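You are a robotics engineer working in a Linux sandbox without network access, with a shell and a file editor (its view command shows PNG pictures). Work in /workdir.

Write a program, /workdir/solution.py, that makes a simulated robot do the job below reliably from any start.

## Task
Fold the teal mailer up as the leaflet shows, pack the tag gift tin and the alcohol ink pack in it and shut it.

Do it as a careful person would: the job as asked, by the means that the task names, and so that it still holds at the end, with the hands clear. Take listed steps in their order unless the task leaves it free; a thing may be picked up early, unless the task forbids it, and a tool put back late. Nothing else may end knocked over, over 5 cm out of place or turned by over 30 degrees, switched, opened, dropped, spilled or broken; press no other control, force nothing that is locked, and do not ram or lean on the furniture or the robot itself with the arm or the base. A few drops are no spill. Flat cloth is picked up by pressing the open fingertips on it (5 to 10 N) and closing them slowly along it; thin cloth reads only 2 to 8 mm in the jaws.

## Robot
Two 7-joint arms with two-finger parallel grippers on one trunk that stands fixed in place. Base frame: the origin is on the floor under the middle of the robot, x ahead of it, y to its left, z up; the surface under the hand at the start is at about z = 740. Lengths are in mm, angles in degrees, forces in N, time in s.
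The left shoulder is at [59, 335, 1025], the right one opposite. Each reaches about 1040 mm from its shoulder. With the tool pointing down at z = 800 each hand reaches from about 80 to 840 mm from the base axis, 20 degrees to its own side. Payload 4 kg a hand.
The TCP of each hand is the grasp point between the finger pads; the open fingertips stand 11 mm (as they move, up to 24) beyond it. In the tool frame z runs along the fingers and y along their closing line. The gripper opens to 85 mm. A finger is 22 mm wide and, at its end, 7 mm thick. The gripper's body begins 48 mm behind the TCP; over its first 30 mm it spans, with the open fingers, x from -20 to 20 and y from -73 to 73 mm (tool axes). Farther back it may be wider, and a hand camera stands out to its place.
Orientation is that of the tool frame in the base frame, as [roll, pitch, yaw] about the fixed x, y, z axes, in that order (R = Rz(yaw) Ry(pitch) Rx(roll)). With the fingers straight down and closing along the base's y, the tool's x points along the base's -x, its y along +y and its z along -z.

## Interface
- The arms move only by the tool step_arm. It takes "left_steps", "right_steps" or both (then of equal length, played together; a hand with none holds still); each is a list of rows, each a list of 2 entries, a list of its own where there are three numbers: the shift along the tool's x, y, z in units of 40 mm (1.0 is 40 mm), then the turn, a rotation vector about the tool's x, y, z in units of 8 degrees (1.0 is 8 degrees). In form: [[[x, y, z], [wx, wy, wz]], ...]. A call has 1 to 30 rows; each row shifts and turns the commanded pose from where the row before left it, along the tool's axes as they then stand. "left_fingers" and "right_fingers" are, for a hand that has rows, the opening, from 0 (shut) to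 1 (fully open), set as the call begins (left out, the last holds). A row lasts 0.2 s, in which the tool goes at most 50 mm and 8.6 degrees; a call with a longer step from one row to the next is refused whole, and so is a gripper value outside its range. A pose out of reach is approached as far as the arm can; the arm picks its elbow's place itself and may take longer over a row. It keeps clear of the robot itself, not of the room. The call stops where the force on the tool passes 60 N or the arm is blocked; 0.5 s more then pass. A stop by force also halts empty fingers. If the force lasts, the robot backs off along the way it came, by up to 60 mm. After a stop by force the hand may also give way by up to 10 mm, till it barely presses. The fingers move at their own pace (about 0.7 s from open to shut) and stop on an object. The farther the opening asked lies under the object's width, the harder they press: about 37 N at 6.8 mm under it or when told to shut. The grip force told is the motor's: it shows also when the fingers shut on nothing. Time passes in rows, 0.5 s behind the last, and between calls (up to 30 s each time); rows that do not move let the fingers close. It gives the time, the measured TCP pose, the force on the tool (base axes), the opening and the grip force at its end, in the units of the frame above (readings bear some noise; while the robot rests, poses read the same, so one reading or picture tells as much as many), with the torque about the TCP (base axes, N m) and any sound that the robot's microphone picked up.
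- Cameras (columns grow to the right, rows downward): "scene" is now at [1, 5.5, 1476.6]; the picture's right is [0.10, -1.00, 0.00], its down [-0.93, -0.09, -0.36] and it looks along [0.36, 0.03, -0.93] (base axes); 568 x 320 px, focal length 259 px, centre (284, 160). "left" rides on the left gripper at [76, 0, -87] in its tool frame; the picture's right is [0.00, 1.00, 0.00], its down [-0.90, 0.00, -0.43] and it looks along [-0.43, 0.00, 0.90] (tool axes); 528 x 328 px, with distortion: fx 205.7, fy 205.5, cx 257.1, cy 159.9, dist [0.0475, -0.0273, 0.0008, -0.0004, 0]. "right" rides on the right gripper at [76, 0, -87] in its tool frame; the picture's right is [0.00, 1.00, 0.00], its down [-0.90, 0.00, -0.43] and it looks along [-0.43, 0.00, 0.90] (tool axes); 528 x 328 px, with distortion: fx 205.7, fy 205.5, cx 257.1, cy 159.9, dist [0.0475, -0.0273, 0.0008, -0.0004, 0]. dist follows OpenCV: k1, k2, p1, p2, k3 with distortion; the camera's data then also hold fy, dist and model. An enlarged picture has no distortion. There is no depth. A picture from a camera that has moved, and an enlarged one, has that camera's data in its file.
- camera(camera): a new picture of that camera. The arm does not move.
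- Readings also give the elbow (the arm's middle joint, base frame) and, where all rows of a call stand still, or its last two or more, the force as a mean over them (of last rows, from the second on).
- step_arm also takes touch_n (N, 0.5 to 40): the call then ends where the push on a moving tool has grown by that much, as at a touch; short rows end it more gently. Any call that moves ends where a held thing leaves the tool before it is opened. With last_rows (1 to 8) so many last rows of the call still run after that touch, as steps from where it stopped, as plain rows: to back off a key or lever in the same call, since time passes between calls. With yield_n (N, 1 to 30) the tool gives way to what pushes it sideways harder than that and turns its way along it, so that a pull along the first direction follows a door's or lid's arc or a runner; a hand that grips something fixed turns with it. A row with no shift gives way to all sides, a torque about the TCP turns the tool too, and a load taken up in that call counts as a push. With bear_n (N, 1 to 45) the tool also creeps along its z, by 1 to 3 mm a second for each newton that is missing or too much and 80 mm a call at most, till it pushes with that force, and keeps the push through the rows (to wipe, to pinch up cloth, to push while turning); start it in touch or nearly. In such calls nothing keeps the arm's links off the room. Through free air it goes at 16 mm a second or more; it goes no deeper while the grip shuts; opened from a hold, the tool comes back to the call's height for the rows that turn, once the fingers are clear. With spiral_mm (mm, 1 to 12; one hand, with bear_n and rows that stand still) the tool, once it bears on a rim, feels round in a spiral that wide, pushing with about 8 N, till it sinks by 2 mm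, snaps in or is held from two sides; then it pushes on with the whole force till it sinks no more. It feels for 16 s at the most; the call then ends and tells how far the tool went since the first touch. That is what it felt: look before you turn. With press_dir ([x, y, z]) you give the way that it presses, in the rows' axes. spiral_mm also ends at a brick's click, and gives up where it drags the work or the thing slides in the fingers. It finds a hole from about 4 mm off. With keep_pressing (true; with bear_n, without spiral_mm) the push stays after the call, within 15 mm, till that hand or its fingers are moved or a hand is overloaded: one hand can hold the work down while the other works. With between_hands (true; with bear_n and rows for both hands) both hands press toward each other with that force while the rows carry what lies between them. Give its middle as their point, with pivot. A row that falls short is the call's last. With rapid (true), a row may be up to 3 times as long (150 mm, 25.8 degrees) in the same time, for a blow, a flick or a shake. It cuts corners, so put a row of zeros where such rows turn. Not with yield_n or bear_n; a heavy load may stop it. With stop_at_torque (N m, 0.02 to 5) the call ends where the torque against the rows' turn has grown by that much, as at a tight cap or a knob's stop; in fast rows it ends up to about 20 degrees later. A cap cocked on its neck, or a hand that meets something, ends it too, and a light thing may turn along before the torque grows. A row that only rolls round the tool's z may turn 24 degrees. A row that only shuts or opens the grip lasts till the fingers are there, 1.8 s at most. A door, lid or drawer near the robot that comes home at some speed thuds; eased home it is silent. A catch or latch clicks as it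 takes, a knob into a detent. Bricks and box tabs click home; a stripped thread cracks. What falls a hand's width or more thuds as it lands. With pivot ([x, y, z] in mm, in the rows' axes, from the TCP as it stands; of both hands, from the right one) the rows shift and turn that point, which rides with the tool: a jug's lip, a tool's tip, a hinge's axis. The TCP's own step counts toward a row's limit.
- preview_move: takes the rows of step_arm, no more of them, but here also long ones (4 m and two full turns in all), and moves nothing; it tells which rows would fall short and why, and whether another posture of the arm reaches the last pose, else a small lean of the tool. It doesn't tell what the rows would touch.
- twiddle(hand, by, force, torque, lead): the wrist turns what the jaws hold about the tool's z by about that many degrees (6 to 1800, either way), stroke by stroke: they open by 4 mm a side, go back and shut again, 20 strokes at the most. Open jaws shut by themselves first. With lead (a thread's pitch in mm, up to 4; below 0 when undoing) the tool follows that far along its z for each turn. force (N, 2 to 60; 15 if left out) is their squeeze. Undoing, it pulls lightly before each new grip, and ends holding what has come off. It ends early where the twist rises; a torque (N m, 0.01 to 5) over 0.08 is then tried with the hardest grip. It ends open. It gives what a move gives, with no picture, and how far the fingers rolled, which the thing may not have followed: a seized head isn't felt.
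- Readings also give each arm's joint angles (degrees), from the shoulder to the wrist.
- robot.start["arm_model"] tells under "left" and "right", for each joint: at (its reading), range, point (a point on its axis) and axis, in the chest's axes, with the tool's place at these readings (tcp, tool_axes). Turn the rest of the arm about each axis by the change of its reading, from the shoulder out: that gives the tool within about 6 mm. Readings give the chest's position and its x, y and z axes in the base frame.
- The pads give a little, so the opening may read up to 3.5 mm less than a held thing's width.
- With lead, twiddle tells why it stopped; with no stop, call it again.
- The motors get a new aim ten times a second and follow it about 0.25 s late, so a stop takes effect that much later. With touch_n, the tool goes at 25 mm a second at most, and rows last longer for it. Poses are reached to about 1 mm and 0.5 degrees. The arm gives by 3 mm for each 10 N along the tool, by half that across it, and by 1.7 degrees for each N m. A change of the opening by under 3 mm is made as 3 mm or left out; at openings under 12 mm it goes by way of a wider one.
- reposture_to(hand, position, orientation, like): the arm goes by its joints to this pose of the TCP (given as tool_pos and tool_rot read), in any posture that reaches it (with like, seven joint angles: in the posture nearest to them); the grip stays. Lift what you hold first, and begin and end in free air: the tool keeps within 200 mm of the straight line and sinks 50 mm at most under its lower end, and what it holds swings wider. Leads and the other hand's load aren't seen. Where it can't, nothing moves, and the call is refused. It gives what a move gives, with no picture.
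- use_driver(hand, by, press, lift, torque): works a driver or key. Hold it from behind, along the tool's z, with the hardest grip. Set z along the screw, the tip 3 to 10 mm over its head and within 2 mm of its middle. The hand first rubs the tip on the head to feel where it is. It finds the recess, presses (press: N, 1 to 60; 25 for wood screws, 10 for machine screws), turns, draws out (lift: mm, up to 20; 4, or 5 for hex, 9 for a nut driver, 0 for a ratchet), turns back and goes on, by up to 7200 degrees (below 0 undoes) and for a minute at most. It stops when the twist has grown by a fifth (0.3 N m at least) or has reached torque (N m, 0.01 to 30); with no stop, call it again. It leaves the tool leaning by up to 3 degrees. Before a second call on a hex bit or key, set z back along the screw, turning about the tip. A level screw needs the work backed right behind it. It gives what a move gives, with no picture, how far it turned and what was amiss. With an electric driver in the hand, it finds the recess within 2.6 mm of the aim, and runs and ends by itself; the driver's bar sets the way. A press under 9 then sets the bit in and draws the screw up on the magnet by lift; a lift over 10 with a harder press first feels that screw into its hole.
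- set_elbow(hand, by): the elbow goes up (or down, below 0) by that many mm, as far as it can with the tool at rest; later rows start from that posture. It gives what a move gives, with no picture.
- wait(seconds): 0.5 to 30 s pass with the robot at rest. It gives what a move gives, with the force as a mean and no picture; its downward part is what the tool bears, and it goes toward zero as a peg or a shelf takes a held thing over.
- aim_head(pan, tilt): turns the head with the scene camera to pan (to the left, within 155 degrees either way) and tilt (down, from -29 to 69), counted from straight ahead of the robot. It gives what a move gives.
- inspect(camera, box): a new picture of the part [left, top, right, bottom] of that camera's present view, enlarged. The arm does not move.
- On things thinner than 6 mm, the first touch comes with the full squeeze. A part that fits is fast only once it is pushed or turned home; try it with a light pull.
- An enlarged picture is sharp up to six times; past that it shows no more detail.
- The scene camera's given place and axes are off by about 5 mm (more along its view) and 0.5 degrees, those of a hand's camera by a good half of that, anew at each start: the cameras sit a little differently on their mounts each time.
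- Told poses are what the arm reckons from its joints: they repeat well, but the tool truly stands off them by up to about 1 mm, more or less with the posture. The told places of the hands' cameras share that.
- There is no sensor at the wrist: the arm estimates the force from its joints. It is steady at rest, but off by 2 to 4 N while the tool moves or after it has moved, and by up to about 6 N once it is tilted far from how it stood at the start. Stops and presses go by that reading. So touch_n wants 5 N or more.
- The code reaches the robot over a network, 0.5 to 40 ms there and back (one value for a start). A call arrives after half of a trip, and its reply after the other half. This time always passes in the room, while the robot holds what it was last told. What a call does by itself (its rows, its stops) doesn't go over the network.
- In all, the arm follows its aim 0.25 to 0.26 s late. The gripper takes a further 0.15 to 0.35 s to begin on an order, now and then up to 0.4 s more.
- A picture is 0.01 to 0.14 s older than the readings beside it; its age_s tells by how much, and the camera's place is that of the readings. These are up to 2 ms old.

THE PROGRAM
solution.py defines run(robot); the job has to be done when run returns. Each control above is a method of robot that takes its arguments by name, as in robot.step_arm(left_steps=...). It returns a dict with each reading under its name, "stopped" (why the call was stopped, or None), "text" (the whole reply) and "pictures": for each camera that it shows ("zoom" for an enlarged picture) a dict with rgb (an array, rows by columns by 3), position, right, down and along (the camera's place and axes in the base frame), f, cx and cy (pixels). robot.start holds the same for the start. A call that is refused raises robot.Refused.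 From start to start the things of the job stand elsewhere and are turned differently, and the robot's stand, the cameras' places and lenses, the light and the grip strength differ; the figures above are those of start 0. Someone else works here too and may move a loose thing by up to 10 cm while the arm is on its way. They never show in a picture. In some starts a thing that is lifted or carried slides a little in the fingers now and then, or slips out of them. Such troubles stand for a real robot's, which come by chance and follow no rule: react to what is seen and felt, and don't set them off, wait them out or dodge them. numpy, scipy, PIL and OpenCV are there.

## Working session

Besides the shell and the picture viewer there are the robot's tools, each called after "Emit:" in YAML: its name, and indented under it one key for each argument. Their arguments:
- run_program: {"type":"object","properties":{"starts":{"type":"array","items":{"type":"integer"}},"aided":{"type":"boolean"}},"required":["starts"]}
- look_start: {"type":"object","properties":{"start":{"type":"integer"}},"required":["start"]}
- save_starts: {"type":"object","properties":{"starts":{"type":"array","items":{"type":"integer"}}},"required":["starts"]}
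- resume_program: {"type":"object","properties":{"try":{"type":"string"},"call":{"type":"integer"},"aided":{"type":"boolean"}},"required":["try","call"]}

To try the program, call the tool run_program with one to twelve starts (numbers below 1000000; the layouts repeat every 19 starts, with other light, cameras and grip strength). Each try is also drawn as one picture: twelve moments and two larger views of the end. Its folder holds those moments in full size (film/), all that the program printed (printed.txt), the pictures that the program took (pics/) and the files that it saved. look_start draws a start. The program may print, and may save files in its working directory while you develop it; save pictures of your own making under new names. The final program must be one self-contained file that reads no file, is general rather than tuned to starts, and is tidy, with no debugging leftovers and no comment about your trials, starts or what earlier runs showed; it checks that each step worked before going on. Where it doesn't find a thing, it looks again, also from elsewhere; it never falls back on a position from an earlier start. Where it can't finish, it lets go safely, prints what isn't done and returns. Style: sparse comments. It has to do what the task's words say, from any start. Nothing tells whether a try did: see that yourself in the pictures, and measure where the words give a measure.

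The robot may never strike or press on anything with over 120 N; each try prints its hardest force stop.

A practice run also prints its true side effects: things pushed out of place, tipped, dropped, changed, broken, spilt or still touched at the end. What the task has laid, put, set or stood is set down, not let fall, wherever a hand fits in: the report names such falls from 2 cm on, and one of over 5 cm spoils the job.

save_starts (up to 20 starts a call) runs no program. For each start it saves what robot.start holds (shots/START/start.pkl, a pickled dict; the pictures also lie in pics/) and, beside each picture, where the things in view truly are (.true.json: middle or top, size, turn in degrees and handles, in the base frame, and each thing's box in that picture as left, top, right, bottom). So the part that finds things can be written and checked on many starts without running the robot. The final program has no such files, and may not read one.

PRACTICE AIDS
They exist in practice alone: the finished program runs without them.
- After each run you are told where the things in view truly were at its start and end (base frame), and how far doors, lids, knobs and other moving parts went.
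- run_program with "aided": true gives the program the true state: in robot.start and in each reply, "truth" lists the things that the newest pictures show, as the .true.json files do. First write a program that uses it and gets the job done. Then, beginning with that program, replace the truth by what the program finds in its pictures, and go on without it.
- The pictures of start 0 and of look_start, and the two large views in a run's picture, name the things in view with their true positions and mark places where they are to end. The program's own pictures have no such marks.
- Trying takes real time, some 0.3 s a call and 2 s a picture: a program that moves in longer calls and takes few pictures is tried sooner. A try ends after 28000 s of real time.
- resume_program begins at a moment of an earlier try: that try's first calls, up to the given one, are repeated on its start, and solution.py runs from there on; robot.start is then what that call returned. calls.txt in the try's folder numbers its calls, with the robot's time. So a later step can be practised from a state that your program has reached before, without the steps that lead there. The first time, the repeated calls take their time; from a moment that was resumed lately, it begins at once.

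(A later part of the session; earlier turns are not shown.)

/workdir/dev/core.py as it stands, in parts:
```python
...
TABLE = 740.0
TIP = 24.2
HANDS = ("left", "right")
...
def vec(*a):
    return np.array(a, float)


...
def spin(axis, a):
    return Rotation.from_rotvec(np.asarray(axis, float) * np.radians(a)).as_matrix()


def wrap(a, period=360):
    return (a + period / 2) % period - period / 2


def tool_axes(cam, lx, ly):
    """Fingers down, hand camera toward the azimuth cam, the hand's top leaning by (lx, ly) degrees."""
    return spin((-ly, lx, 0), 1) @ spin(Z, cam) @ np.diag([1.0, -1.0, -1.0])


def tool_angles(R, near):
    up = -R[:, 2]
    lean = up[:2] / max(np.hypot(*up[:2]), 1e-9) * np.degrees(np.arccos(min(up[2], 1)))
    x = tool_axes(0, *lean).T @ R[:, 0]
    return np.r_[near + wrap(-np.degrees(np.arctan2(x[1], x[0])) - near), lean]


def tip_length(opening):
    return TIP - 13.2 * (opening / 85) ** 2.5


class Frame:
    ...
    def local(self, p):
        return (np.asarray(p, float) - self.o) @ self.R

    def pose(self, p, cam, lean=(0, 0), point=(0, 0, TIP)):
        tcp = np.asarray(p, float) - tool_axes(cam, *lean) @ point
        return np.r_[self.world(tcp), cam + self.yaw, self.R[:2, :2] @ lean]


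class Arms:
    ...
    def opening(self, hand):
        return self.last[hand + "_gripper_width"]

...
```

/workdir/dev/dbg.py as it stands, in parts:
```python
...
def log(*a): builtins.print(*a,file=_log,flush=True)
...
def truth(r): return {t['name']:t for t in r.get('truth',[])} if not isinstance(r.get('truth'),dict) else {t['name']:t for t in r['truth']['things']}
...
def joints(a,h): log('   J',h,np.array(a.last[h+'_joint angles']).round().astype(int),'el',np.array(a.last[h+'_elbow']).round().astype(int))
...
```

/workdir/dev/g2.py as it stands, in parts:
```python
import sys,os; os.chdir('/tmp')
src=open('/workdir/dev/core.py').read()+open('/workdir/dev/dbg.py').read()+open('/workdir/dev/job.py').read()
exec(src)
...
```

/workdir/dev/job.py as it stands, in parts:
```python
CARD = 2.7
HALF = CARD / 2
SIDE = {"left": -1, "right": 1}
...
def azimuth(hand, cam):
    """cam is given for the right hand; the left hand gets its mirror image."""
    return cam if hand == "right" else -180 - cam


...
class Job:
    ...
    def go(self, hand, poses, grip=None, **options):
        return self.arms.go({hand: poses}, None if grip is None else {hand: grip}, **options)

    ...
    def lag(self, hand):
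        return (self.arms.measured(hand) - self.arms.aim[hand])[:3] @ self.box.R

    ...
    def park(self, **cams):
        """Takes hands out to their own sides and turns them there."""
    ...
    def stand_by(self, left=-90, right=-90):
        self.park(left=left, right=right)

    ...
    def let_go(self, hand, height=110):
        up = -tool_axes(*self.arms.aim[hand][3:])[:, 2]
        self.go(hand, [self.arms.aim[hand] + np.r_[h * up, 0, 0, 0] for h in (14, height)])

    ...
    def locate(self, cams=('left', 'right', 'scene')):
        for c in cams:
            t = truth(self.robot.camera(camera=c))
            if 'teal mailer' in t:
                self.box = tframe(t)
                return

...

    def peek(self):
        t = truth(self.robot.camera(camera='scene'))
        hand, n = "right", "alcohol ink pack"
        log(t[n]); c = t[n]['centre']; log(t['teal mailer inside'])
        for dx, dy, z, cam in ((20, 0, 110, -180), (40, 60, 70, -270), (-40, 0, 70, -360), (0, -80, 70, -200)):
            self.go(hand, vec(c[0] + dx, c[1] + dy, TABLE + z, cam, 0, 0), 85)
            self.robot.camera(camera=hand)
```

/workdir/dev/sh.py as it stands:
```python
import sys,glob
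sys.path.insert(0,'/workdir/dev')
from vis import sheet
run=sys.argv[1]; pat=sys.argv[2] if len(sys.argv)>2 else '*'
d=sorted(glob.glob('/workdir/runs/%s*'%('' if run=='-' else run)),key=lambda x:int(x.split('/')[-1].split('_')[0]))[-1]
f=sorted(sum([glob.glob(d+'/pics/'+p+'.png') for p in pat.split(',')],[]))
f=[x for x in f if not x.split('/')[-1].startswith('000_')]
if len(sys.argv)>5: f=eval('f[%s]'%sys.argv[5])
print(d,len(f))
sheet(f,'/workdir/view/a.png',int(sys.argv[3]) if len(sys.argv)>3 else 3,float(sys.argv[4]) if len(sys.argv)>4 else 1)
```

Emit:
resume_program:
  try: "051_start10"
  call: 297
  aided: true

```text
start 10: the program ran to its end; ended at 452 s after 10 calls; force stops 0; side effects: none; picture: runs/053_start10/film.png
truly, at the start (base frame, mm): teal mailer middle [390.0, 22.0, 741.0], turned -80.0 degrees; tag gift tin middle [386.0, 327.0, 748.0], turned -40.0 degrees; teal mailer inside top [393.0, 23.0, 743.0], turned -80.0 degrees; alcohol ink pack middle [401.0, -374.0, 754.0], turned -28.0 degrees; teal mailer left back ear middle [458.0, 151.0, 741.0], turned to 0.0 degrees (shut 90.0, open 0.0); teal mailer left lid wing middle [549.0, 159.0, 741.0], turned to 0.0 degrees (shut 90.0, open 0.0); teal mailer left inner wall middle [355.0, 222.0, 741.0], turned to 0.0 degrees (shut 90.0, open 0.0); teal mailer left wall top middle [361.0, 186.0, 741.0], turned to 0.0 degrees (shut 90.0, open 0.0); teal mailer left outer wall middle [368.0, 148.0, 741.0], turned to -0.0 degrees (shut 90.0, open 0.0); teal mailer right inner wall middle [424.0, -178.0, 741.0], turned to 0.0 degrees (shut 90.0, open 0.0); teal mailer right wall top middle [418.0, -141.0, 741.0], turned to 0.0 degrees (shut 90.0, open 0.0); teal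 mailer right back ear middle [498.0, -76.0, 741.0], turned to 0.0 degrees (shut 90.0, open 0.0); teal mailer back wall middle [479.0, 38.0, 741.0], turned to -0.0 degrees (shut 90.0, open 0.0); teal mailer lid middle [567.0, 53.0, 741.0], turned to -0.0 degrees (shut 90.0, open 0.0); teal mailer right outer wall middle [411.0, -104.0, 741.0], turned to -0.0 degrees (shut 90.0, open 0.0); teal mailer right lid wing middle [586.0, -53.0, 741.0], turned to 0.0 degrees (shut 90.0, open 0.0)
truly, at the end (base frame, mm): teal mailer middle [474.0, 13.0, 741.0], turned -90.0 degrees; tag gift tin middle [386.0, 327.0, 748.0], turned -40.0 degrees; teal mailer inside top [478.0, 13.0, 743.0], turned -90.0 degrees; alcohol ink pack middle [401.0, -374.0, 754.0], turned -28.0 degrees; teal mailer left lid wing middle [533.0, 121.0, 865.0], turned to 0.0 degrees (shut 90.0, open 0.0); teal mailer left wall top middle [474.0, 104.0, 811.0], turned to 88.7 degrees (shut 90.0, open 0.0); teal mailer left outer wall middle [474.0, 107.0, 776.0], turned to 89.6 degrees (shut 90.0, open 0.0); teal mailer left inner wall middle [474.0, 100.0, 777.0], turned to 90.7 degrees (shut 90.0, open 0.0); teal mailer tuck flap middle [536.0, 13.0, 951.0], turned to -0.2 degrees (shut 90.0, open 0.0); teal mailer lid middle [533.0, 13.0, 865.0], turned to -0.8 degrees (shut 90.0, open 0.0); teal mailer front wall middle [417.0, 13.0, 776.0], turned to 89.1 degrees (shut 90.0, open 0.0); teal mailer back wall middle [531.0, 13.0, 776.0], turned to 89.0 degrees (shut 90.0, open 0.0); teal mailer right wall top middle [473.0, -77.0, 811.0], turned to 88.1 degrees (shut 90.0, open 0.0); teal mailer right lid wing middle [532.0, -94.0, 865.0], turned to 1.0 degrees (shut 90.0, open 0.0); teal mailer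 right inner wall middle [473.0, -73.0, 777.0], turned to 91.3 degrees (shut 90.0, open 0.0); teal mailer right back ear middle [505.0, -77.0, 775.0], turned to 89.5 degrees (shut 90.0, open 0.0)
truly, parts that move: teal mailer left back ear turns from 90 (shut) to 0 (open) degrees: 0 at the start, 0 to 89.5 on the way, 89.5 at the end; teal mailer left lid wing turns from 90 (shut) to 0 (open) degrees: 0 at the start, 0 to 0 on the way, 0 at the end; teal mailer left inner wall turns from 90 (shut) to 0 (open) degrees: 0 at the start, 0 to 90.7 on the way, 90.7 at the end; teal mailer left wall top turns from 90 (shut) to 0 (open) degrees: 0 at the start, 0 to 88.7 on the way, 88.7 at the end; teal mailer left outer wall turns from 90 (shut) to 0 (open) degrees: -0 at the start, -0 to 89.6 on the way, 89.6 at the end; teal mailer right inner wall turns from 90 (shut) to 0 (open) degrees: 0 at the start, 0 to 91.3 on the way, 91.3 at the end; teal mailer right wall top turns from 90 (shut) to 0 (open) degrees: 0 at the start, 0 to 88.1 on the way, 88.1 at the end; teal mailer right back ear turns from 90 (shut) to 0 (open) degrees: 0 at the start, 0 to 89.5 on the way, 89.5 at the end
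```

```bash
cd /workdir; cat runs/053*/log.txt | cut -c1-600; python3 dev/sh.py 053 '*right' 2 1 '-4:'
```

```text
== peek()
{'name': 'alcohol ink pack', 'centre': [401.0, -374.0, 754.0], 'size': [74.0, 55.0, 28.0], 'yaw': -28.0, 'tilt': 0, 'foot_top_z': [740.0, 768.0]}
{'name': 'teal mailer inside', 'top': [478.0, 13.0, 743.0], 'size': [142.0, 86.0], 'yaw': -90.0}
/workdir/runs/053_start10 4
```

View /workdir/view/a.png

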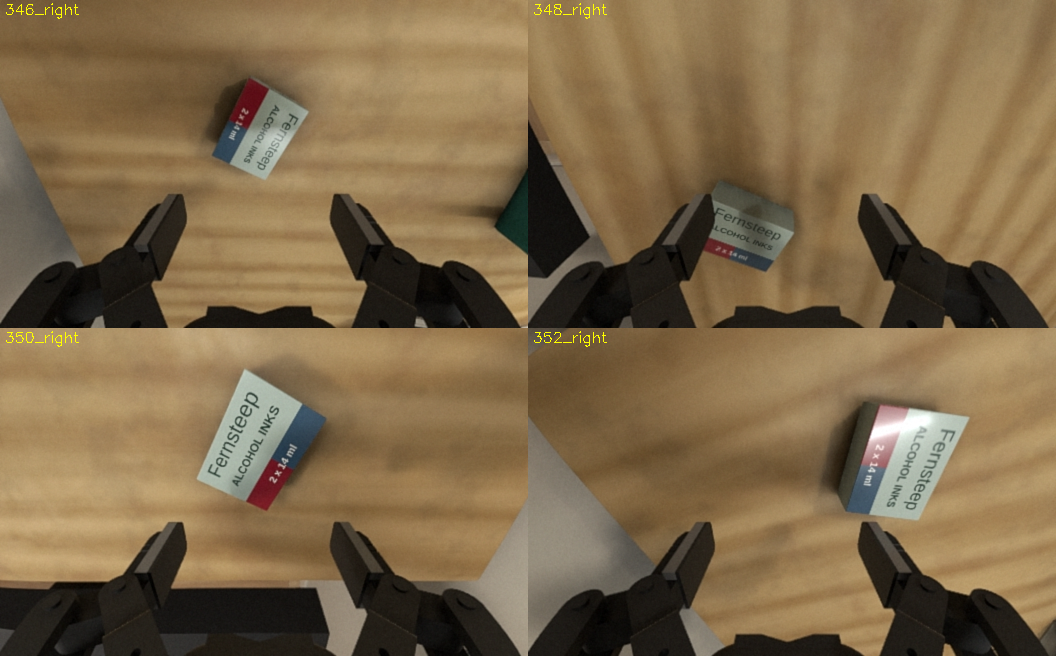

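```bash
cd /workdir; python3 - <<'E'
s=open('dev/job.py').read()
s=s[:s.index("    def peek")]+'''    def pick(self, hand, name, depth, cam):
        t = truth(self.robot.camera(camera='scene'))[name]
        (length, width, height), c = t['size'], t['centre']
        cam = cam + wrap(t['yaw'] - cam, 180)
        at = lambda z: vec(c[0], c[1], TABLE + z + tip_length(width), cam, 0, 0)
        self.go(hand, [at(100), at(height + 25)], 85)
        self.go(hand, at(height - depth), speed=15)
        self.go(hand, [], width - 8, rest=5)
        log('  grip', self.arms.opening(hand), self.arms.last[hand + '_grip_force'])
        self.go(hand, at(height - depth + 90), speed=15)

    def pack(self):
        self.locate()
        self.pick("right", "alcohol ink pack", 18, -180)
        P = lambda z: self.box.pose((0, 2, z + 10), -90, (0, 0), (0, 0, tip_length(55)))
        self.go("right", [P(90), P(12)], speed=25)
        self.go("right", P(1.5), speed=4, rest=2); angles(self.arms, self.box, 'down', ['right'], ['right'])
        self.go("right", [], 66, rest=3)
        self.go("right", P(110), speed=25)
        self.park(right=-90)
        self.pick("left", "tag gift tin", 11, -90)
        P = lambda z, v=-5: self.box.pose((0, v, z + 6), 0, (0, -4), (0, 0, tip_length(57)))
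        self.go("left", [P(90, -40), P(85), P(50)], speed=25); angles(self.arms, self.box, 'in', ['left'], ['left'])
        for z in (44, 40, 37, 34, 31):
            self.go("left", P(z), speed=4, rest=2); angles(self.arms, self.box, z, ['left'], ['left'])
            if self.lag("left")[2] > 1.5: break
        self.go("left", [], 62, rest=3)
        self.go("left", [P(85), P(110, -40)], speed=15)
        self.stand_by(0, -180)
        t = truth(self.robot.camera(camera='scene')); log([(n, self.box.local(t[n]['centre']), t[n]['yaw'], t[n]['tilt']) for n in ('tag gift tin', 'alcohol ink pack') if n in t])

    def wings(self):
        self.locate()
        pivot = vec(0, 57.3, 70.25)

        def at(hand, psi, lam, off=0):
            s = SIDE[hand]
            lid, wing = spin(X, lam), spin(Z, -s * psi)
            cam = azimuth(hand, -180)
            angles = tool_angles(lid @ wing @ tool_axes(cam, s * 5, 0), cam - s * psi)
            return self.box.pose(pivot + lid @ (s * 82 * X + wing @ vec(s * 42, 0, 68)), angles[0], angles[1:], (0, 0, TIP + off))

        both = lambda *stages, **o: self.arms.go({h: [at(h, *k) for k in stages] for h in HANDS}, **o)
        A = lambda tag: (angles(self.arms, self.box, tag, ['scene', 'right', 'left'], HANDS), [joints(self.arms, h) for h in HANDS])
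        self.arms.go({h: self.box.pose((SIDE[h] * 230, 40, 200), azimuth(h, -180)) for h in HANDS}, dict.fromkeys(HANDS, 30))
        both((0, 0, 50)); both((0, 0), speed=15)
        self.arms.go({}, dict.fromkeys(HANDS, 0), rest=4); A('pinch %.1f %.1f' % tuple(map(self.arms.opening, HANDS)))
        both(*((a, 0) for a in np.linspace(0, 95, 9)[1:])); A('95')
        both(*((95, a) for a in (6, 12, 18))); A('18')
        both(*((93, a) for a in (24, 30, 36))); A('36')
        self.go("left", [], 16, rest=3)
        self.go("left", at("left", 93, 36, 70)); A('left out')
        self.go("left", [self.box.pose((-170, -30, 260), 45), self.box.pose((-170, 0, 260), -90)], 0)
        P = lambda lam, gap=0: self.box.pose(pivot + spin(X, lam) @ vec(-45, HALF + gap, 150), -90, (0, 0), (11, 0, TIP))
        self.go("left", [self.box.pose((-45, 20, 250), -90), P(30, 10), P(35)]); A('behind')
        self.go("right", [], 16, rest=3)
        self.go("right", at("right", 93, 36, 70)); A('right out')
        self.go("right", self.box.pose((200, -30, 220), -270))
        for lo, hi in ((35, 60), (60, 88)):
            self.go("left", [P(a) for a in np.linspace(lo, hi, 5)[1:]], speed=15); angles(self.arms, self.box, hi, ['scene', 'left'], ['left'])
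        self.go("left", [P(a) for a in np.linspace(88, 30, 8)], speed=15); angles(self.arms, self.box, 'rest', ['scene', 'left'], ['left'])
        self.stand_by()
'''
open('dev/job.py','w').write(s)
E
dev/mk 'pack()' 'wings()'
```

```text
(no output)
```

Emit:
resume_program:
  try: "051_start10"
  call: 297
  aided: true

```text
start 10: the program ran to its end; ended at 535 s after 83 calls; force stops 0; side effects: none; picture: runs/054_start10/film.png
truly, at the start (base frame, mm): teal mailer middle [390.0, 22.0, 741.0], turned -80.0 degrees; tag gift tin middle [386.0, 327.0, 748.0], turned -40.0 degrees; teal mailer inside top [393.0, 23.0, 743.0], turned -80.0 degrees; alcohol ink pack middle [401.0, -374.0, 754.0], turned -28.0 degrees; teal mailer left back ear middle [458.0, 151.0, 741.0], turned to 0.0 degrees (shut 90.0, open 0.0); teal mailer left lid wing middle [549.0, 159.0, 741.0], turned to 0.0 degrees (shut 90.0, open 0.0); teal mailer left inner wall middle [355.0, 222.0, 741.0], turned to 0.0 degrees (shut 90.0, open 0.0); teal mailer left wall top middle [361.0, 186.0, 741.0], turned to 0.0 degrees (shut 90.0, open 0.0); teal mailer left outer wall middle [368.0, 148.0, 741.0], turned to -0.0 degrees (shut 90.0, open 0.0); teal mailer right inner wall middle [424.0, -178.0, 741.0], turned to 0.0 degrees (shut 90.0, open 0.0); teal mailer right wall top middle [418.0, -141.0, 741.0], turned to 0.0 degrees (shut 90.0, open 0.0); teal mailer right back ear middle [498.0, -76.0, 741.0], turned to 0.0 degrees (shut 90.0, open 0.0); teal mailer back wall middle [479.0, 38.0, 741.0], turned to -0.0 degrees (shut 90.0, open 0.0); teal mailer lid middle [567.0, 53.0, 741.0], turned to -0.0 degrees (shut 90.0, open 0.0); teal mailer right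 outer wall middle [411.0, -104.0, 741.0], turned to -0.0 degrees (shut 90.0, open 0.0); teal mailer right lid wing middle [586.0, -53.0, 741.0], turned to 0.0 degrees (shut 90.0, open 0.0)
truly, at the end (base frame, mm): teal mailer middle [477.0, 13.0, 741.0], turned -90.0 degrees; tag gift tin middle [466.0, 12.0, 779.0], turned -90.0 degrees; alcohol ink pack middle [475.0, 13.0, 757.0], turned 0.0 degrees; teal mailer left wall top middle [477.0, 104.0, 811.0], turned to 87.9 degrees (shut 90.0, open 0.0); teal mailer right wall top middle [477.0, -77.0, 811.0], turned to 87.4 degrees (shut 90.0, open 0.0); teal mailer left outer wall middle [477.0, 107.0, 776.0], turned to 89.6 degrees (shut 90.0, open 0.0); teal mailer right lid wing middle [471.0, -69.0, 812.0], turned to 88.3 degrees (shut 90.0, open 0.0); teal mailer tuck flap middle [406.0, 14.0, 873.0], turned to 1.6 degrees (shut 90.0, open 0.0); teal mailer right outer wall middle [477.0, -80.0, 776.0], turned to 89.6 degrees (shut 90.0, open 0.0); teal mailer lid middle [483.0, 13.0, 835.0], turned to 62.1 degrees (shut 90.0, open 0.0); teal mailer front wall middle [420.0, 13.0, 776.0], turned to 89.5 degrees (shut 90.0, open 0.0); teal mailer back wall middle [533.0, 13.0, 776.0], turned to 91.1 degrees (shut 90.0, open 0.0)
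truly, parts that move: teal mailer left back ear turns from 90 (shut) to 0 (open) degrees: 0 at the start, 0 to 89.5 on the way, 89.5 at the end; teal mailer left lid wing turns from 90 (shut) to 0 (open) degrees: 0 at the start, 0 to 95.4 on the way, 88.3 at the end; teal mailer left inner wall turns from 90 (shut) to 0 (open) degrees: 0 at the start, 0 to 92.1 on the way, 92.1 at the end; teal mailer left wall top turns from 90 (shut) to 0 (open) degrees: 0 at the start, 0 to 88.7 on the way, 87.9 at the end; teal mailer left outer wall turns from 90 (shut) to 0 (open) degrees: -0 at the start, -0 to 89.6 on the way, 89.6 at the end; teal mailer right inner wall turns from 90 (shut) to 0 (open) degrees: 0 at the start, 0 to 92.7 on the way, 92.7 at the end; teal mailer right wall top turns from 90 (shut) to 0 (open) degrees: 0 at the start, 0 to 88.1 on the way, 87.4 at the end; teal mailer right back ear turns from 90 (shut) to 0 (open) degrees: 0 at the start, 0 to 89.5 on the way, 89.5 at the end
```

```bash
cd /workdir; dev/lg
```

```text
== pack()
 grip 54.5 21.6
 >> down t=452.5 BW=89 FW=89 LFE=90 LIW=91 LOW=90 LWT=89 RBE=90 RFE=90 RIW=91 ROW=90 RWT=88 M[0. 0. 1.] y-90 t0 | r e[0.3 -0. 1.7] F[0.5 -1.1 5.4]
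 grip 56.8 24.5
 >> in t=472.5 M[0. 0. 1.] y-90 t0 | l e[-0.6 -0.4 1.5] F[0.1 -0.1 0.1]
 >> 44 t=473.9 M[0. 0. 1.] y-90 t0 | l e[-0.3 -1. 0.9] F[0.7 0.8 0.1]
 >> 40 t=475.0 M[0. 0. 1.] y-90 t0 | l e[0.1 -0.5 1.3] F[1.1 0.6 -0.1]
 >> 37 t=476.1 M[0. 0. 1.] y-90 t0 | l e[-0. -0.6 1.2] F[1. 0.9 0.3]
 >> 34 t=477.2 M[0. 0. 1.] y-90 t0 | l e[0.4 -0.7 1. ] F[1. 0.8 -0.2]
 >> 31 t=478.4 M[0. 0. 1.] y-90 t0 | l e[0.6 -0.6 2.7] F[0.8 1.1 2.4]
[('tag gift tin', array([1., -6., 39.]), -90.0, 0), ('alcohol ink pack', array([-1., 2., 17.]), 0.0, 0)]
== wings()
 >> pinch 2.6 2.6 t=495.4 M[0. 0. 1.] y-90 t0 | l e[0.2 0.4 -0.1] F[-0.3 0.9 1. ] | r e[0.5 0.3 0.1] F[1.5 -1. -0.4]
 J left [4 36 -24 88 11 57 60] el [304 317 1367]
 J right [5 38 -28 86 15 58 55] el [316 -315 1359]
 >> 95 t=499.1 LLW=95 RLW=95 M[0. 1. 2.] y-90 t0 | l e[0.3 1. 0.4] F[-1.2 -0.7 -0.1] | r e[0.8 0.8 0.6] F[2.4 1.6 0.8]
 J left [34 30 4 94 1 52 -36] el [238 218 1389]
 J right [34 31 0 92 4 53 -41] el [246 -213 1384]
 >> 18 t=500.4 BW=91 LID=17 M[0. 3. 2.] y-90 t0 | l e[0.2 0.9 0.6] F[-1.9 1.6 1.8] | r e[0.6 1.6 0.9] F[1.5 0.3 1.6]
 J left [54 24 18 117 18 24 -60] el [166 193 1408]
 J right [54 25 14 114 22 26 -65] el [172 -186 1404]
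 >> 36 t=503.5 LLW=93 LID=35 RLW=93 M[1. 3. 1.] y-90 t0 | l e[0.7 1.1 0.5] F[-1.5 2.1 2. ] | r e[0.8 0.8 0.8] F[0.8 0.7 1.5]
 J left [89 37 50 135 -32 -9 -23] el [72 74 1359]
 J right [96 42 58 131 36 -3 -94] el [38 -45 1334]
 >> left out t=506.2 LLW=88 M[0. 3. 1.] y-90 t0 | l e[1.4 0.6 0.4] F[0.5 1.9 0.6] | r e[0.1 0.8 0.8] F[-0. -0.3 2.2]
 J left [114 34 75 136 -33 5 -21] el [-29 103 1368]
 J right [96 42 58 131 36 -4 -94] el [38 -46 1334]
 >> behind t=514.1 M[0. 3. 1.] y-90 t0 | l e[1.3 0.9 -0.1] F[0.9 1.8 0.2] | r e[0.1 0.5 0.9] F[-0.3 -1.4 2.2]
 J left [50 29 24 87 -12 67 156] el [196 177 1392]
 J right [96 42 58 131 36 -3 -94] el [38 -46 1335]
 >> right out t=516.8 LID=34 RLW=88 M[0. 3. 2.] y-90 t0 | l e[0.2 0.9 0.1] F[1. 2.1 0.5] | r e[-0.7 1.2 0.3] F[-0.9 0.7 -0.2]
 J left [50 29 24 87 -12 67 156] el [196 177 1392]
 J right [109 31 63 132 36 10 -93] el [-4 -120 1384]
 >> 60 t=521.2 LID=57 TF=4.1 M[0. 3. 3.] y-90 t1 | l e[0.8 0.8 0.6] F[0.8 1.6 1.5]
 >> 88 t=523.3 LID=86 M[0. 3. 2.] y-90 t0 | l e[0.5 0.8 0.6] F[1.3 1. 1.7]
 >> rest t=526.9 LID=62 TF=1.6 M[0. 3. 1.] y-90 t0 | l e[0.6 0.8 0.5] F[0.8 0.3 0.1]
```

```bash
cd /workdir; python3 - <<'E'
s=open('dev/job.py').read()
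s=s[:s.index("    def wings")]+'''    def wings(self):
        self.locate()
        pivot = vec(0, 57.3, 70.25)

        def at(hand, psi, lam, rake, off=0):
            s = SIDE[hand]
            lid, wing = spin(X, lam), spin(Z, -s * psi)
            cam = azimuth(hand, -180)
            angles = tool_angles(lid @ wing @ tool_axes(cam, s * rake, 0), cam - s * psi)
            return self.box.pose(pivot + lid @ (s * 82 * X + wing @ vec(s * 43, 0, 70)), angles[0], angles[1:], (0, 0, TIP + off))

        both = lambda *stages, **o: self.arms.go({h: [at(h, *k) for k in stages] for h in HANDS}, **o)
        A = lambda tag: (angles(self.arms, self.box, tag, ['scene'], HANDS), [joints(self.arms, h) for h in HANDS])
        self.arms.go({h: self.box.pose((SIDE[h] * 230, 40, 200), azimuth(h, -180)) for h in HANDS}, dict.fromkeys(HANDS, 30))
        both((0, 0, 5, 50)); both((0, 0, 5), speed=15)
        self.arms.go({}, dict.fromkeys(HANDS, 0), rest=4)
        both(*((a, 0, 5) for a in np.linspace(0, 95, 9)[1:]))
        self.arms.go({}, dict.fromkeys(HANDS, 13), rest=3)
        both((95, 0, -7))
        self.arms.go({}, dict.fromkeys(HANDS, 0), rest=4); A('regrip %.1f %.1f' % tuple(map(self.arms.opening, HANDS)))
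        both(*((95 - a / 15, a, -7) for a in np.linspace(0, 34, 7)[1:])); A('34')
        self.go("left", [], 16, rest=3)
        self.go("left", at("left", 93, 34, -7, 70))
        self.go("left", [self.box.pose((-170, -20, 260), 45), self.box.pose((-170, 0, 260), -90)], 0)
        P = lambda lam, gap=0: self.box.pose(pivot + spin(X, lam) @ vec(np.interp(lam, [35, 60], [-50, -25]), HALF + gap, np.interp(lam, [35, 65, 88], [150, 165, 181])), -90, (-5, 0), (11, 0, TIP))
        self.go("left", [self.box.pose((-50, 20, 250), -90), P(28, 10), P(34)]); A('behind')
        self.go("right", [], 16, rest=3)
        self.go("right", at("right", 93, 34, -7, 70))
        self.go("right", self.box.pose((180, -10, 200), -360), 0)
        self.press("right", (98, -5, 71.6), -360, (5, 0), 18, 80)
        self.go("left", [P(a) for a in np.linspace(35, 89, 9)[1:]], speed=15); angles(self.arms, self.box, 89, ['scene', 'left'], HANDS)
        rim = vec(-25, -57.85, 70.25)
        Q = lambda a: self.box.pose(rim + spin(X, 90 + a) @ vec(0, CARD, np.interp(a, [0, 72], [43, 35])), -90, (-5, 0), (-11, 0, TIP))
        for lo, hi in ((0, 40), (40, 72)):
            self.go("left", [Q(a) for a in np.linspace(lo, hi, 5)], speed=10); angles(self.arms, self.box, hi, ['scene', 'left'], HANDS)
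        self.robot.wait(seconds=3)
        E = lambda v, z: self.box.pose((-25, v, z), -90, (-5, 0), (-11, 0, TIP))
        self.go("left", [Q(50), E(-105, 60), E(-130, 80)], speed=15); angles(self.arms, self.box, 'rest', ['scene', 'left'], HANDS)
        for v, z in ((-105, 88), (-85, 83), (-68, 77), (-52, 74)):
            self.go("left", E(v, z), speed=10); angles(self.arms, self.box, v, ['scene', 'left'], HANDS)
        self.go("left", E(-52, 63), speed=4); angles(self.arms, self.box, 'pin', ['scene', 'left'], HANDS)
        self.let_go("right", 100)
        L = lambda lam, gap=0: self.box.pose(pivot + spin(X, lam) @ vec(50, HALF + gap, 65), -360, (15, 5), (0, 0, TIP + 4))
        self.go("right", [L(30, 20), L(40)])
        for lam in (55, 65, 74):
            self.go("right", L(lam), speed=6); angles(self.arms, self.box, lam, ['scene', 'left'], HANDS)
        self.go("left", [E(-54, 76), E(-90, 110), self.box.pose((-150, -90, 160), -90)], speed=15)
        for lam in (84, 92):
            self.go("right", L(lam), speed=6); angles(self.arms, self.box, lam, ['scene', 'right'], HANDS)
        self.robot.wait(seconds=4)
        self.go("right", L(50, 40), speed=10)
        self.stand_by()
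        angles(self.arms, self.box, 'end', ['scene', 'right', 'left'])

    def press(self, hand, p, cam, lean, force, height):
        up = -tool_axes(0, *lean)[:, 2]
        self.go(hand, [self.box.pose(vec(*p) + h * up, cam, lean) for h in (height, 8)], 0)
        self.go(hand, self.box.pose(vec(*p) - Z * force / 2, cam, lean), speed=5)
'''
open('dev/job.py','w').write(s)
E
grep -n -B1 -A1 " 48[5-9]\| 49[01]" runs/054*/calls.txt | head -20; dev/mk 'pack()' 'wings()'
```

```text
331-331 484.3 s step_arm
332:332 488.1 s step_arm
333:333 488.2 s camera
334:334 488.2 s camera
335:335 489.5 s step_arm
336:336 491.4 s step_arm
337-337 493.4 s step_arm
```

Emit:
resume_program:
  try: "051_start10"
  call: 297
  aided: true

```text
start 10: the program ran to its end; ended at 571 s after 112 calls; force stops 0; side effects: none; picture: runs/055_start10/film.png
truly, at the start (base frame, mm): teal mailer middle [390.0, 22.0, 741.0], turned -80.0 degrees; tag gift tin middle [386.0, 327.0, 748.0], turned -40.0 degrees; teal mailer inside top [393.0, 23.0, 743.0], turned -80.0 degrees; alcohol ink pack middle [401.0, -374.0, 754.0], turned -28.0 degrees; teal mailer left back ear middle [458.0, 151.0, 741.0], turned to 0.0 degrees (shut 90.0, open 0.0); teal mailer left lid wing middle [549.0, 159.0, 741.0], turned to 0.0 degrees (shut 90.0, open 0.0); teal mailer left inner wall middle [355.0, 222.0, 741.0], turned to 0.0 degrees (shut 90.0, open 0.0); teal mailer left wall top middle [361.0, 186.0, 741.0], turned to 0.0 degrees (shut 90.0, open 0.0); teal mailer left outer wall middle [368.0, 148.0, 741.0], turned to -0.0 degrees (shut 90.0, open 0.0); teal mailer right inner wall middle [424.0, -178.0, 741.0], turned to 0.0 degrees (shut 90.0, open 0.0); teal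 mailer right wall top middle [418.0, -141.0, 741.0], turned to 0.0 degrees (shut 90.0, open 0.0); teal mailer right back ear middle [498.0, -76.0, 741.0], turned to 0.0 degrees (shut 90.0, open 0.0); teal mailer back wall middle [479.0, 38.0, 741.0], turned to -0.0 degrees (shut 90.0, open 0.0); teal mailer lid middle [567.0, 53.0, 741.0], turned to -0.0 degrees (shut 90.0, open 0.0); teal mailer right outer wall middle [411.0, -104.0, 741.0], turned to -0.0 degrees (shut 90.0, open 0.0); teal mailer right lid wing middle [586.0, -53.0, 741.0], turned to 0.0 degrees (shut 90.0, open 0.0)
truly, at the end (base frame, mm): tag gift tin middle [473.0, 10.0, 779.0], turned -92.0 degrees; alcohol ink pack middle [481.0, 12.0, 757.0], turned -2.0 degrees; teal mailer left wall top middle [486.0, 102.0, 811.0], turned to 84.4 degrees (shut 90.0, open 0.0); teal mailer left lid wing middle [482.0, 94.0, 798.0], turned to 88.1 degrees (shut 90.0, open 0.0); teal mailer right wall top middle [479.0, -79.0, 811.0], turned to 86.9 degrees (shut 90.0, open 0.0); teal mailer left outer wall middle [486.0, 105.0, 776.0], turned to 89.7 degrees (shut 90.0, open 0.0); teal mailer right lid wing middle [475.0, -71.0, 797.0], turned to 88.1 degrees (shut 90.0, open 0.0); teal mailer right outer wall middle [478.0, -82.0, 776.0], turned to 89.7 degrees (shut 90.0, open 0.0); teal mailer tuck flap middle [401.0, 15.0, 826.0], turned to 27.7 degrees (shut 90.0, open 0.0); teal mailer lid middle [484.0, 11.0, 823.0], turned to 76.3 degrees (shut 90.0, open 0.0); teal mailer front wall middle [427.0, 14.0, 776.0], turned to 90.9 degrees (shut 90.0, open 0.0); teal mailer back wall middle [538.0, 9.0, 776.0], turned to 91.1 degrees (shut 90.0, open 0.0)
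truly, parts that move: teal mailer left back ear turns from 90 (shut) to 0 (open) degrees: 0 at the start, 0 to 89.5 on the way, 89.5 at the end; teal mailer left lid wing turns from 90 (shut) to 0 (open) degrees: 0 at the start, -0.3 to 94.3 on the way, 88.1 at the end; teal mailer left inner wall turns from 90 (shut) to 0 (open) degrees: 0 at the start, 0 to 95.9 on the way, 95.9 at the end; teal mailer left wall top turns from 90 (shut) to 0 (open) degrees: 0 at the start, 0 to 88.7 on the way, 84.4 at the end; teal mailer left outer wall turns from 90 (shut) to 0 (open) degrees: -0 at the start, -0 to 89.7 on the way, 89.7 at the end; teal mailer right inner wall turns from 90 (shut) to 0 (open) degrees: 0 at the start, 0 to 93.5 on the way, 93.5 at the end; teal mailer right wall top turns from 90 (shut) to 0 (open) degrees: 0 at the start, 0 to 88.1 on the way, 86.9 at the end; teal mailer right back ear turns from 90 (shut) to 0 (open) degrees: 0 at the start, 0 to 89.5 on the way, 89.5 at the end
```

```bash
cd /workdir; dev/lg | sed -n '/== wings/,$p'
```

```text
== wings()
 >> regrip 2.6 3.3 t=502.3 LLW=94 M[1. -1. 1.] y-89 t0 | l e[0.2 -0. 1. ] F[-1.9 0.2 -0.2] | r e[0.6 1.5 -0.1] F[1.5 -0.7 0.1]
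 J left [27 36 1 82 -4 68 -29] el [285 220 1363]
 J right [27 38 -3 80 -2 68 -34] el [293 -216 1356]
 >> 34 t=504.1 LLW=92 LID=32 M[1. 2. 2.] y-90 t0 | l e[0.2 0.5 1.2] F[0. 1.8 4. ] | r e[0.6 1.7 0.1] F[1. -0.3 1. ]
 J left [65 26 28 124 24 13 -66] el [143 165 1403]
 J right [66 27 25 121 28 16 -74] el [146 -155 1398]
 >> behind t=515.1 BW=91 LLW=87 M[0. 2. 1.] y-90 t0 | l e[1.1 1. 0.6] F[0.8 2.1 -0.2] | r e[0.4 1.5 0.2] F[-0.1 -1.8 2.2]
 J left [10 30 -32 89 13 63 136] el [262 301 1393]
 J right [66 27 25 121 28 16 -74] el [146 -155 1398]
 >> 89 t=528.1 LIW=93 LID=86 TF=4.0 M[0. 2. 1.] y-90 t0 | l e[0.5 0.8 1.1] F[-0.5 0.8 1.5] | r e[-0.4 2.2 8.6] F[1.3 -3.2 17.7]
 >> 40 t=529.7 FW=91 TF=37 M[0. 2. 1.] y-90 t0 | l e[0.2 -0.6 1. ] F[1.1 -3.5 4.1] | r e[-0.6 2.5 8.6] F[0.7 -2.4 17.6]
 >> 72 t=531.3 TF=55 M[1. 8. 1.] y-92 t0 | l e[-0.4 -2.5 2.2] F[-2.6 -5.2 8.1] | r e[0.1 4.2 8.6] F[1.7 -0.7 15.8]
 >> rest t=536.5 LWT=87 LID=74 TF=30 M[1. 8. 1.] y-92 t0 | l e[0.4 0.7 0.9] F[0.3 1.2 -1.3] | r e[0.1 4.3 8.5] F[1.6 -0.7 16. ]
 >> -105 t=538.5 M[1. 8. 1.] y-92 t0 | l e[0.5 0.8 0.2] F[1.1 -0.1 -0.7] | r e[0.1 4.3 8.5] F[1.7 -0.7 16.1]
 >> -85 t=539.6 TF=35 M[1. 8. 1.] y-92 t0 | l e[0.4 -0.2 0.4] F[0.7 -0.9 0.8] | r e[0.1 4.3 8.5] F[1.7 -0.7 16.3]
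 >> -68 t=540.6 LID=78 TF=40 M[1. 8. 1.] y-92 t0 | l e[-0.3 0.1 0.7] F[1.1 -1.6 1.3] | r e[0.1 4.3 8.5] F[1.7 -0.6 16.1]
 >> -52 t=541.5 LIW=95 LID=85 TF=35 M[1. 8. 1.] y-92 t0 | l e[0.2 -0.4 0.5] F[0.5 -2.8 1.4] | r e[-0. 4.4 8.5] F[1.6 -0.7 16.2]
 >> pin t=542.7 LWT=85 LID=88 M[1. 8. 1.] y-92 t0 | l e[0.4 0.2 7.1] F[-1.9 -4.1 14. ] | r e[-0. 4.4 8.5] F[1.5 -0.3 15.8]
 >> 55 t=546.8 TF=37 M[1. 8. 1.] y-92 t0 | l e[0.5 0.1 6.9] F[-2. -4.5 14.2] | r e[0.3 1.6 -0.3] F[2.3 -1.5 -1.2]
 >> 65 t=547.7 M[1. 8. 1.] y-92 t0 | l e[0.5 0.1 6.8] F[-2.1 -4.5 14.2] | r e[1. 1.3 -0.5] F[-0.3 -0.9 0.2]
 NEAR t=547.7 hands 19 mm at row 1/2
 >> 74 t=548.7 M[1. 8. 1.] y-92 t0 | l e[0.5 0.1 6.8] F[-1.9 -4.7 14.1] | r e[0.2 1.4 -0.4] F[0.1 -1. -0.2]
 >> 84 t=552.9 LID=82 RIW=93 RLW=88 TF=30 M[1. 8. 1.] y-92 t0 | l e[0.7 -0. 0.3] F[0.9 0.6 0.2] | r e[0.1 2.2 0.3] F[0.7 -0.4 0.8]
 >> 92 t=553.9 LID=87 | l e[0.7 -0.1 0.4] F[0.9 0.6 0.1] | r e[0.1 2. 3. ] F[1.6 -1.5 6.4]
 >> end t=571.2 LID=76 TF=28
```

```bash
cd /workdir; ls; ls dev; wc -l dev/*.py; cat dev/core.py
```

```text
dev
pics
runs
shots
solution.py
start0
view
core.py
dbg.py
e1.py
e2.py
e3.py
e4.py
e5.py
e6.py
g
g2.py
geo.py
job.py
kin.py
lg
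lib.py
mk
r.py
sh.py
vis.py
  133 dev/core.py
   54 dev/dbg.py
   26 dev/e1.py
   28 dev/e2.py
   23 dev/e3.py
   15 dev/e4.py
   37 dev/e5.py
   40 dev/e6.py
    9 dev/g2.py
   77 dev/geo.py
  402 dev/job.py
   29 dev/kin.py
   89 dev/lib.py
    6 dev/r.py
   10 dev/sh.py
   25 dev/vis.py
 1003 total
import cv2
import numpy as np
from scipy.spatial.transform import Rotation

TABLE = 740.0
TIP = 24.2
HANDS = ("left", "right")
SIDE = {"left": -1, "right": 1}
X, Y, Z = np.eye(3)


def vec(*a):
    return np.array(a, float)


def sin(a):
    return np.sin(np.radians(a))


def cos(a):
    return np.cos(np.radians(a))


def spin(axis, a):
    return Rotation.from_rotvec(np.asarray(axis, float) * np.radians(a)).as_matrix()


def wrap(a, period=360):
    return (a + period / 2) % period - period / 2


def tool_axes(cam, lx, ly):
    """Fingers down, hand camera toward the azimuth cam, the hand's top leaning by (lx, ly) degrees."""
    return spin((-ly, lx, 0), 1) @ spin(Z, cam) @ np.diag([1.0, -1.0, -1.0])


def tool_angles(R, near):
    up = -R[:, 2]
    lean = up[:2] / max(np.hypot(*up[:2]), 1e-9) * np.degrees(np.arccos(min(up[2], 1)))
    x = tool_axes(0, *lean).T @ R[:, 0]
    return np.r_[near + wrap(-np.degrees(np.arctan2(x[1], x[0])) - near), lean]


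def tip_length(opening):
    return TIP - 13.2 * (opening / 85) ** 2.5


class Frame:
    """A place on the table. A hand's pose is [x, y, z, cam, lx, ly] in the base frame."""

    def __init__(self, x, y, yaw):
        self.yaw, self.o, self.R = yaw, vec(x, y, TABLE), spin(Z, yaw)

    def world(self, p):
        return np.asarray(p, float) @ self.R.T + self.o

    def local(self, p):
        return (np.asarray(p, float) - self.o) @ self.R

    def pose(self, p, cam, lean=(0, 0), point=(0, 0, TIP)):
        tcp = np.asarray(p, float) - tool_axes(cam, *lean) @ point
        return np.r_[self.world(tcp), cam + self.yaw, self.R[:2, :2] @ lean]


class Arms:
    def __init__(self, robot):
        self.robot, self.last = robot, robot.start
        self.aim = {}
        for hand in HANDS:
            self.aim[hand] = vec(0, 0, 0, -180 + SIDE[hand] * (self.last[hand + "_joint angles"][6] - 160), 0, 0)
            self.aim[hand] = self.measured(hand)

    def measured(self, hand):
        R = Rotation.from_euler("xyz", self.last[hand + "_tool_rot"], degrees=True).as_matrix()
        return np.r_[self.last[hand + "_tool_pos"], tool_angles(R, self.aim[hand][3])]

    def force(self, hand):
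        return np.array(self.last[hand + "_ft_force"])

    def opening(self, hand):
        return self.last[hand + "_gripper_width"]

    def rows(self, hand, path):
        rows = []
        for a, b in zip([self.aim[hand], *path], path):
            Ra, Rb = tool_axes(*a[3:]), tool_axes(*b[3:])
            turn = np.degrees(Rotation.from_matrix(Ra.T @ Rb).as_rotvec())
            rows.append([(Ra.T @ (b[:3] - a[:3]) / 40).tolist(), (turn / 8).tolist()])
        return rows

    def tangled(self, hand):
        elbow = self.last[hand + "_elbow"]
        return self.last[hand + "_joint angles"][5] < 12 or not 250 < abs(elbow[1]) < 480 or elbow[2] < 1330

    def reposture(self, hand, pose):
        """Goes to the pose with the elbow up."""
        roll = 160 + (pose[3] + 180) * (1 if hand == "right" else -1)
        turn = Rotation.from_matrix(tool_axes(*pose[3:])).as_euler("xyz", degrees=True)
        t0 = self.last['clock']
        self.last = self.robot.reposture_to(hand=hand, position=pose[:3].tolist(), orientation=turn.tolist(), like=[0, 15, -15, 105, 5, 66, float(np.clip(roll, -170, 170))])
        trace(self.last); log('  reposture %.1f s' % (self.last['clock'] - t0)); joints(self, hand)
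        self.aim[hand] = pose

    def go(self, ways, grip=None, speed=35, rest=0, **options):
        """Moves the hands through their poses together, at speed mm a row. False if that was cut short."""
        grip = grip or {}
        ways = {h: np.vstack([self.aim[h], np.reshape(ways.get(h, []), (-1, 6))]) for h in {*ways, *grip}}
        n = max(map(len, ways.values()))
        ways = {h: np.vstack([w, *[w[-1]] * (n - len(w))]) for h, w in ways.items()}
        paths = {h: [] for h in ways}
        for i in range(n - 1):
            steps = [w[i + 1] - w[i] for w in ways.values()]
            k = max(max(np.linalg.norm(d[:3]) / speed, np.linalg.norm(d[3:]) / 7.5) for d in steps)
            for h, w in ways.items():
                paths[h] += list(np.linspace(w[i], w[i + 1], int(np.ceil(max(k, 0.5))) + 1)[1:])
        paths = {h: p + [ways[h][-1]] * rest for h, p in paths.items()}
        while any(paths.values()):
            call = {h + "_steps": self.rows(h, p[:30]) for h, p in paths.items()}
            call.update({h + "_fingers": float(np.clip(w / 85, 0, 1)) for h, w in grip.items()})
            watch(self, {h: p[:30] for h, p in paths.items()}, grip)
            self.last = self.robot.step_arm(**call, **options)
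            trace(self.last)
            stop = self.last["stopped"] or ""
            if stop or "out of reach" in self.last["text"]:
                self.aim.update({h: self.measured(h) for h in paths})
                if "held thing" not in stop:
                    raise SystemExit
                done = min(range(len(next(iter(call.values())))), key=lambda i: sum(np.linalg.norm(p[i] - self.aim[h]) for h, p in paths.items()))
                paths = {h: p[done:] for h, p in paths.items()}
            else:
                self.aim.update({h: p[:30][-1] for h, p in paths.items()})
                paths = {h: p[30:] for h, p in paths.items()}
        return True
```

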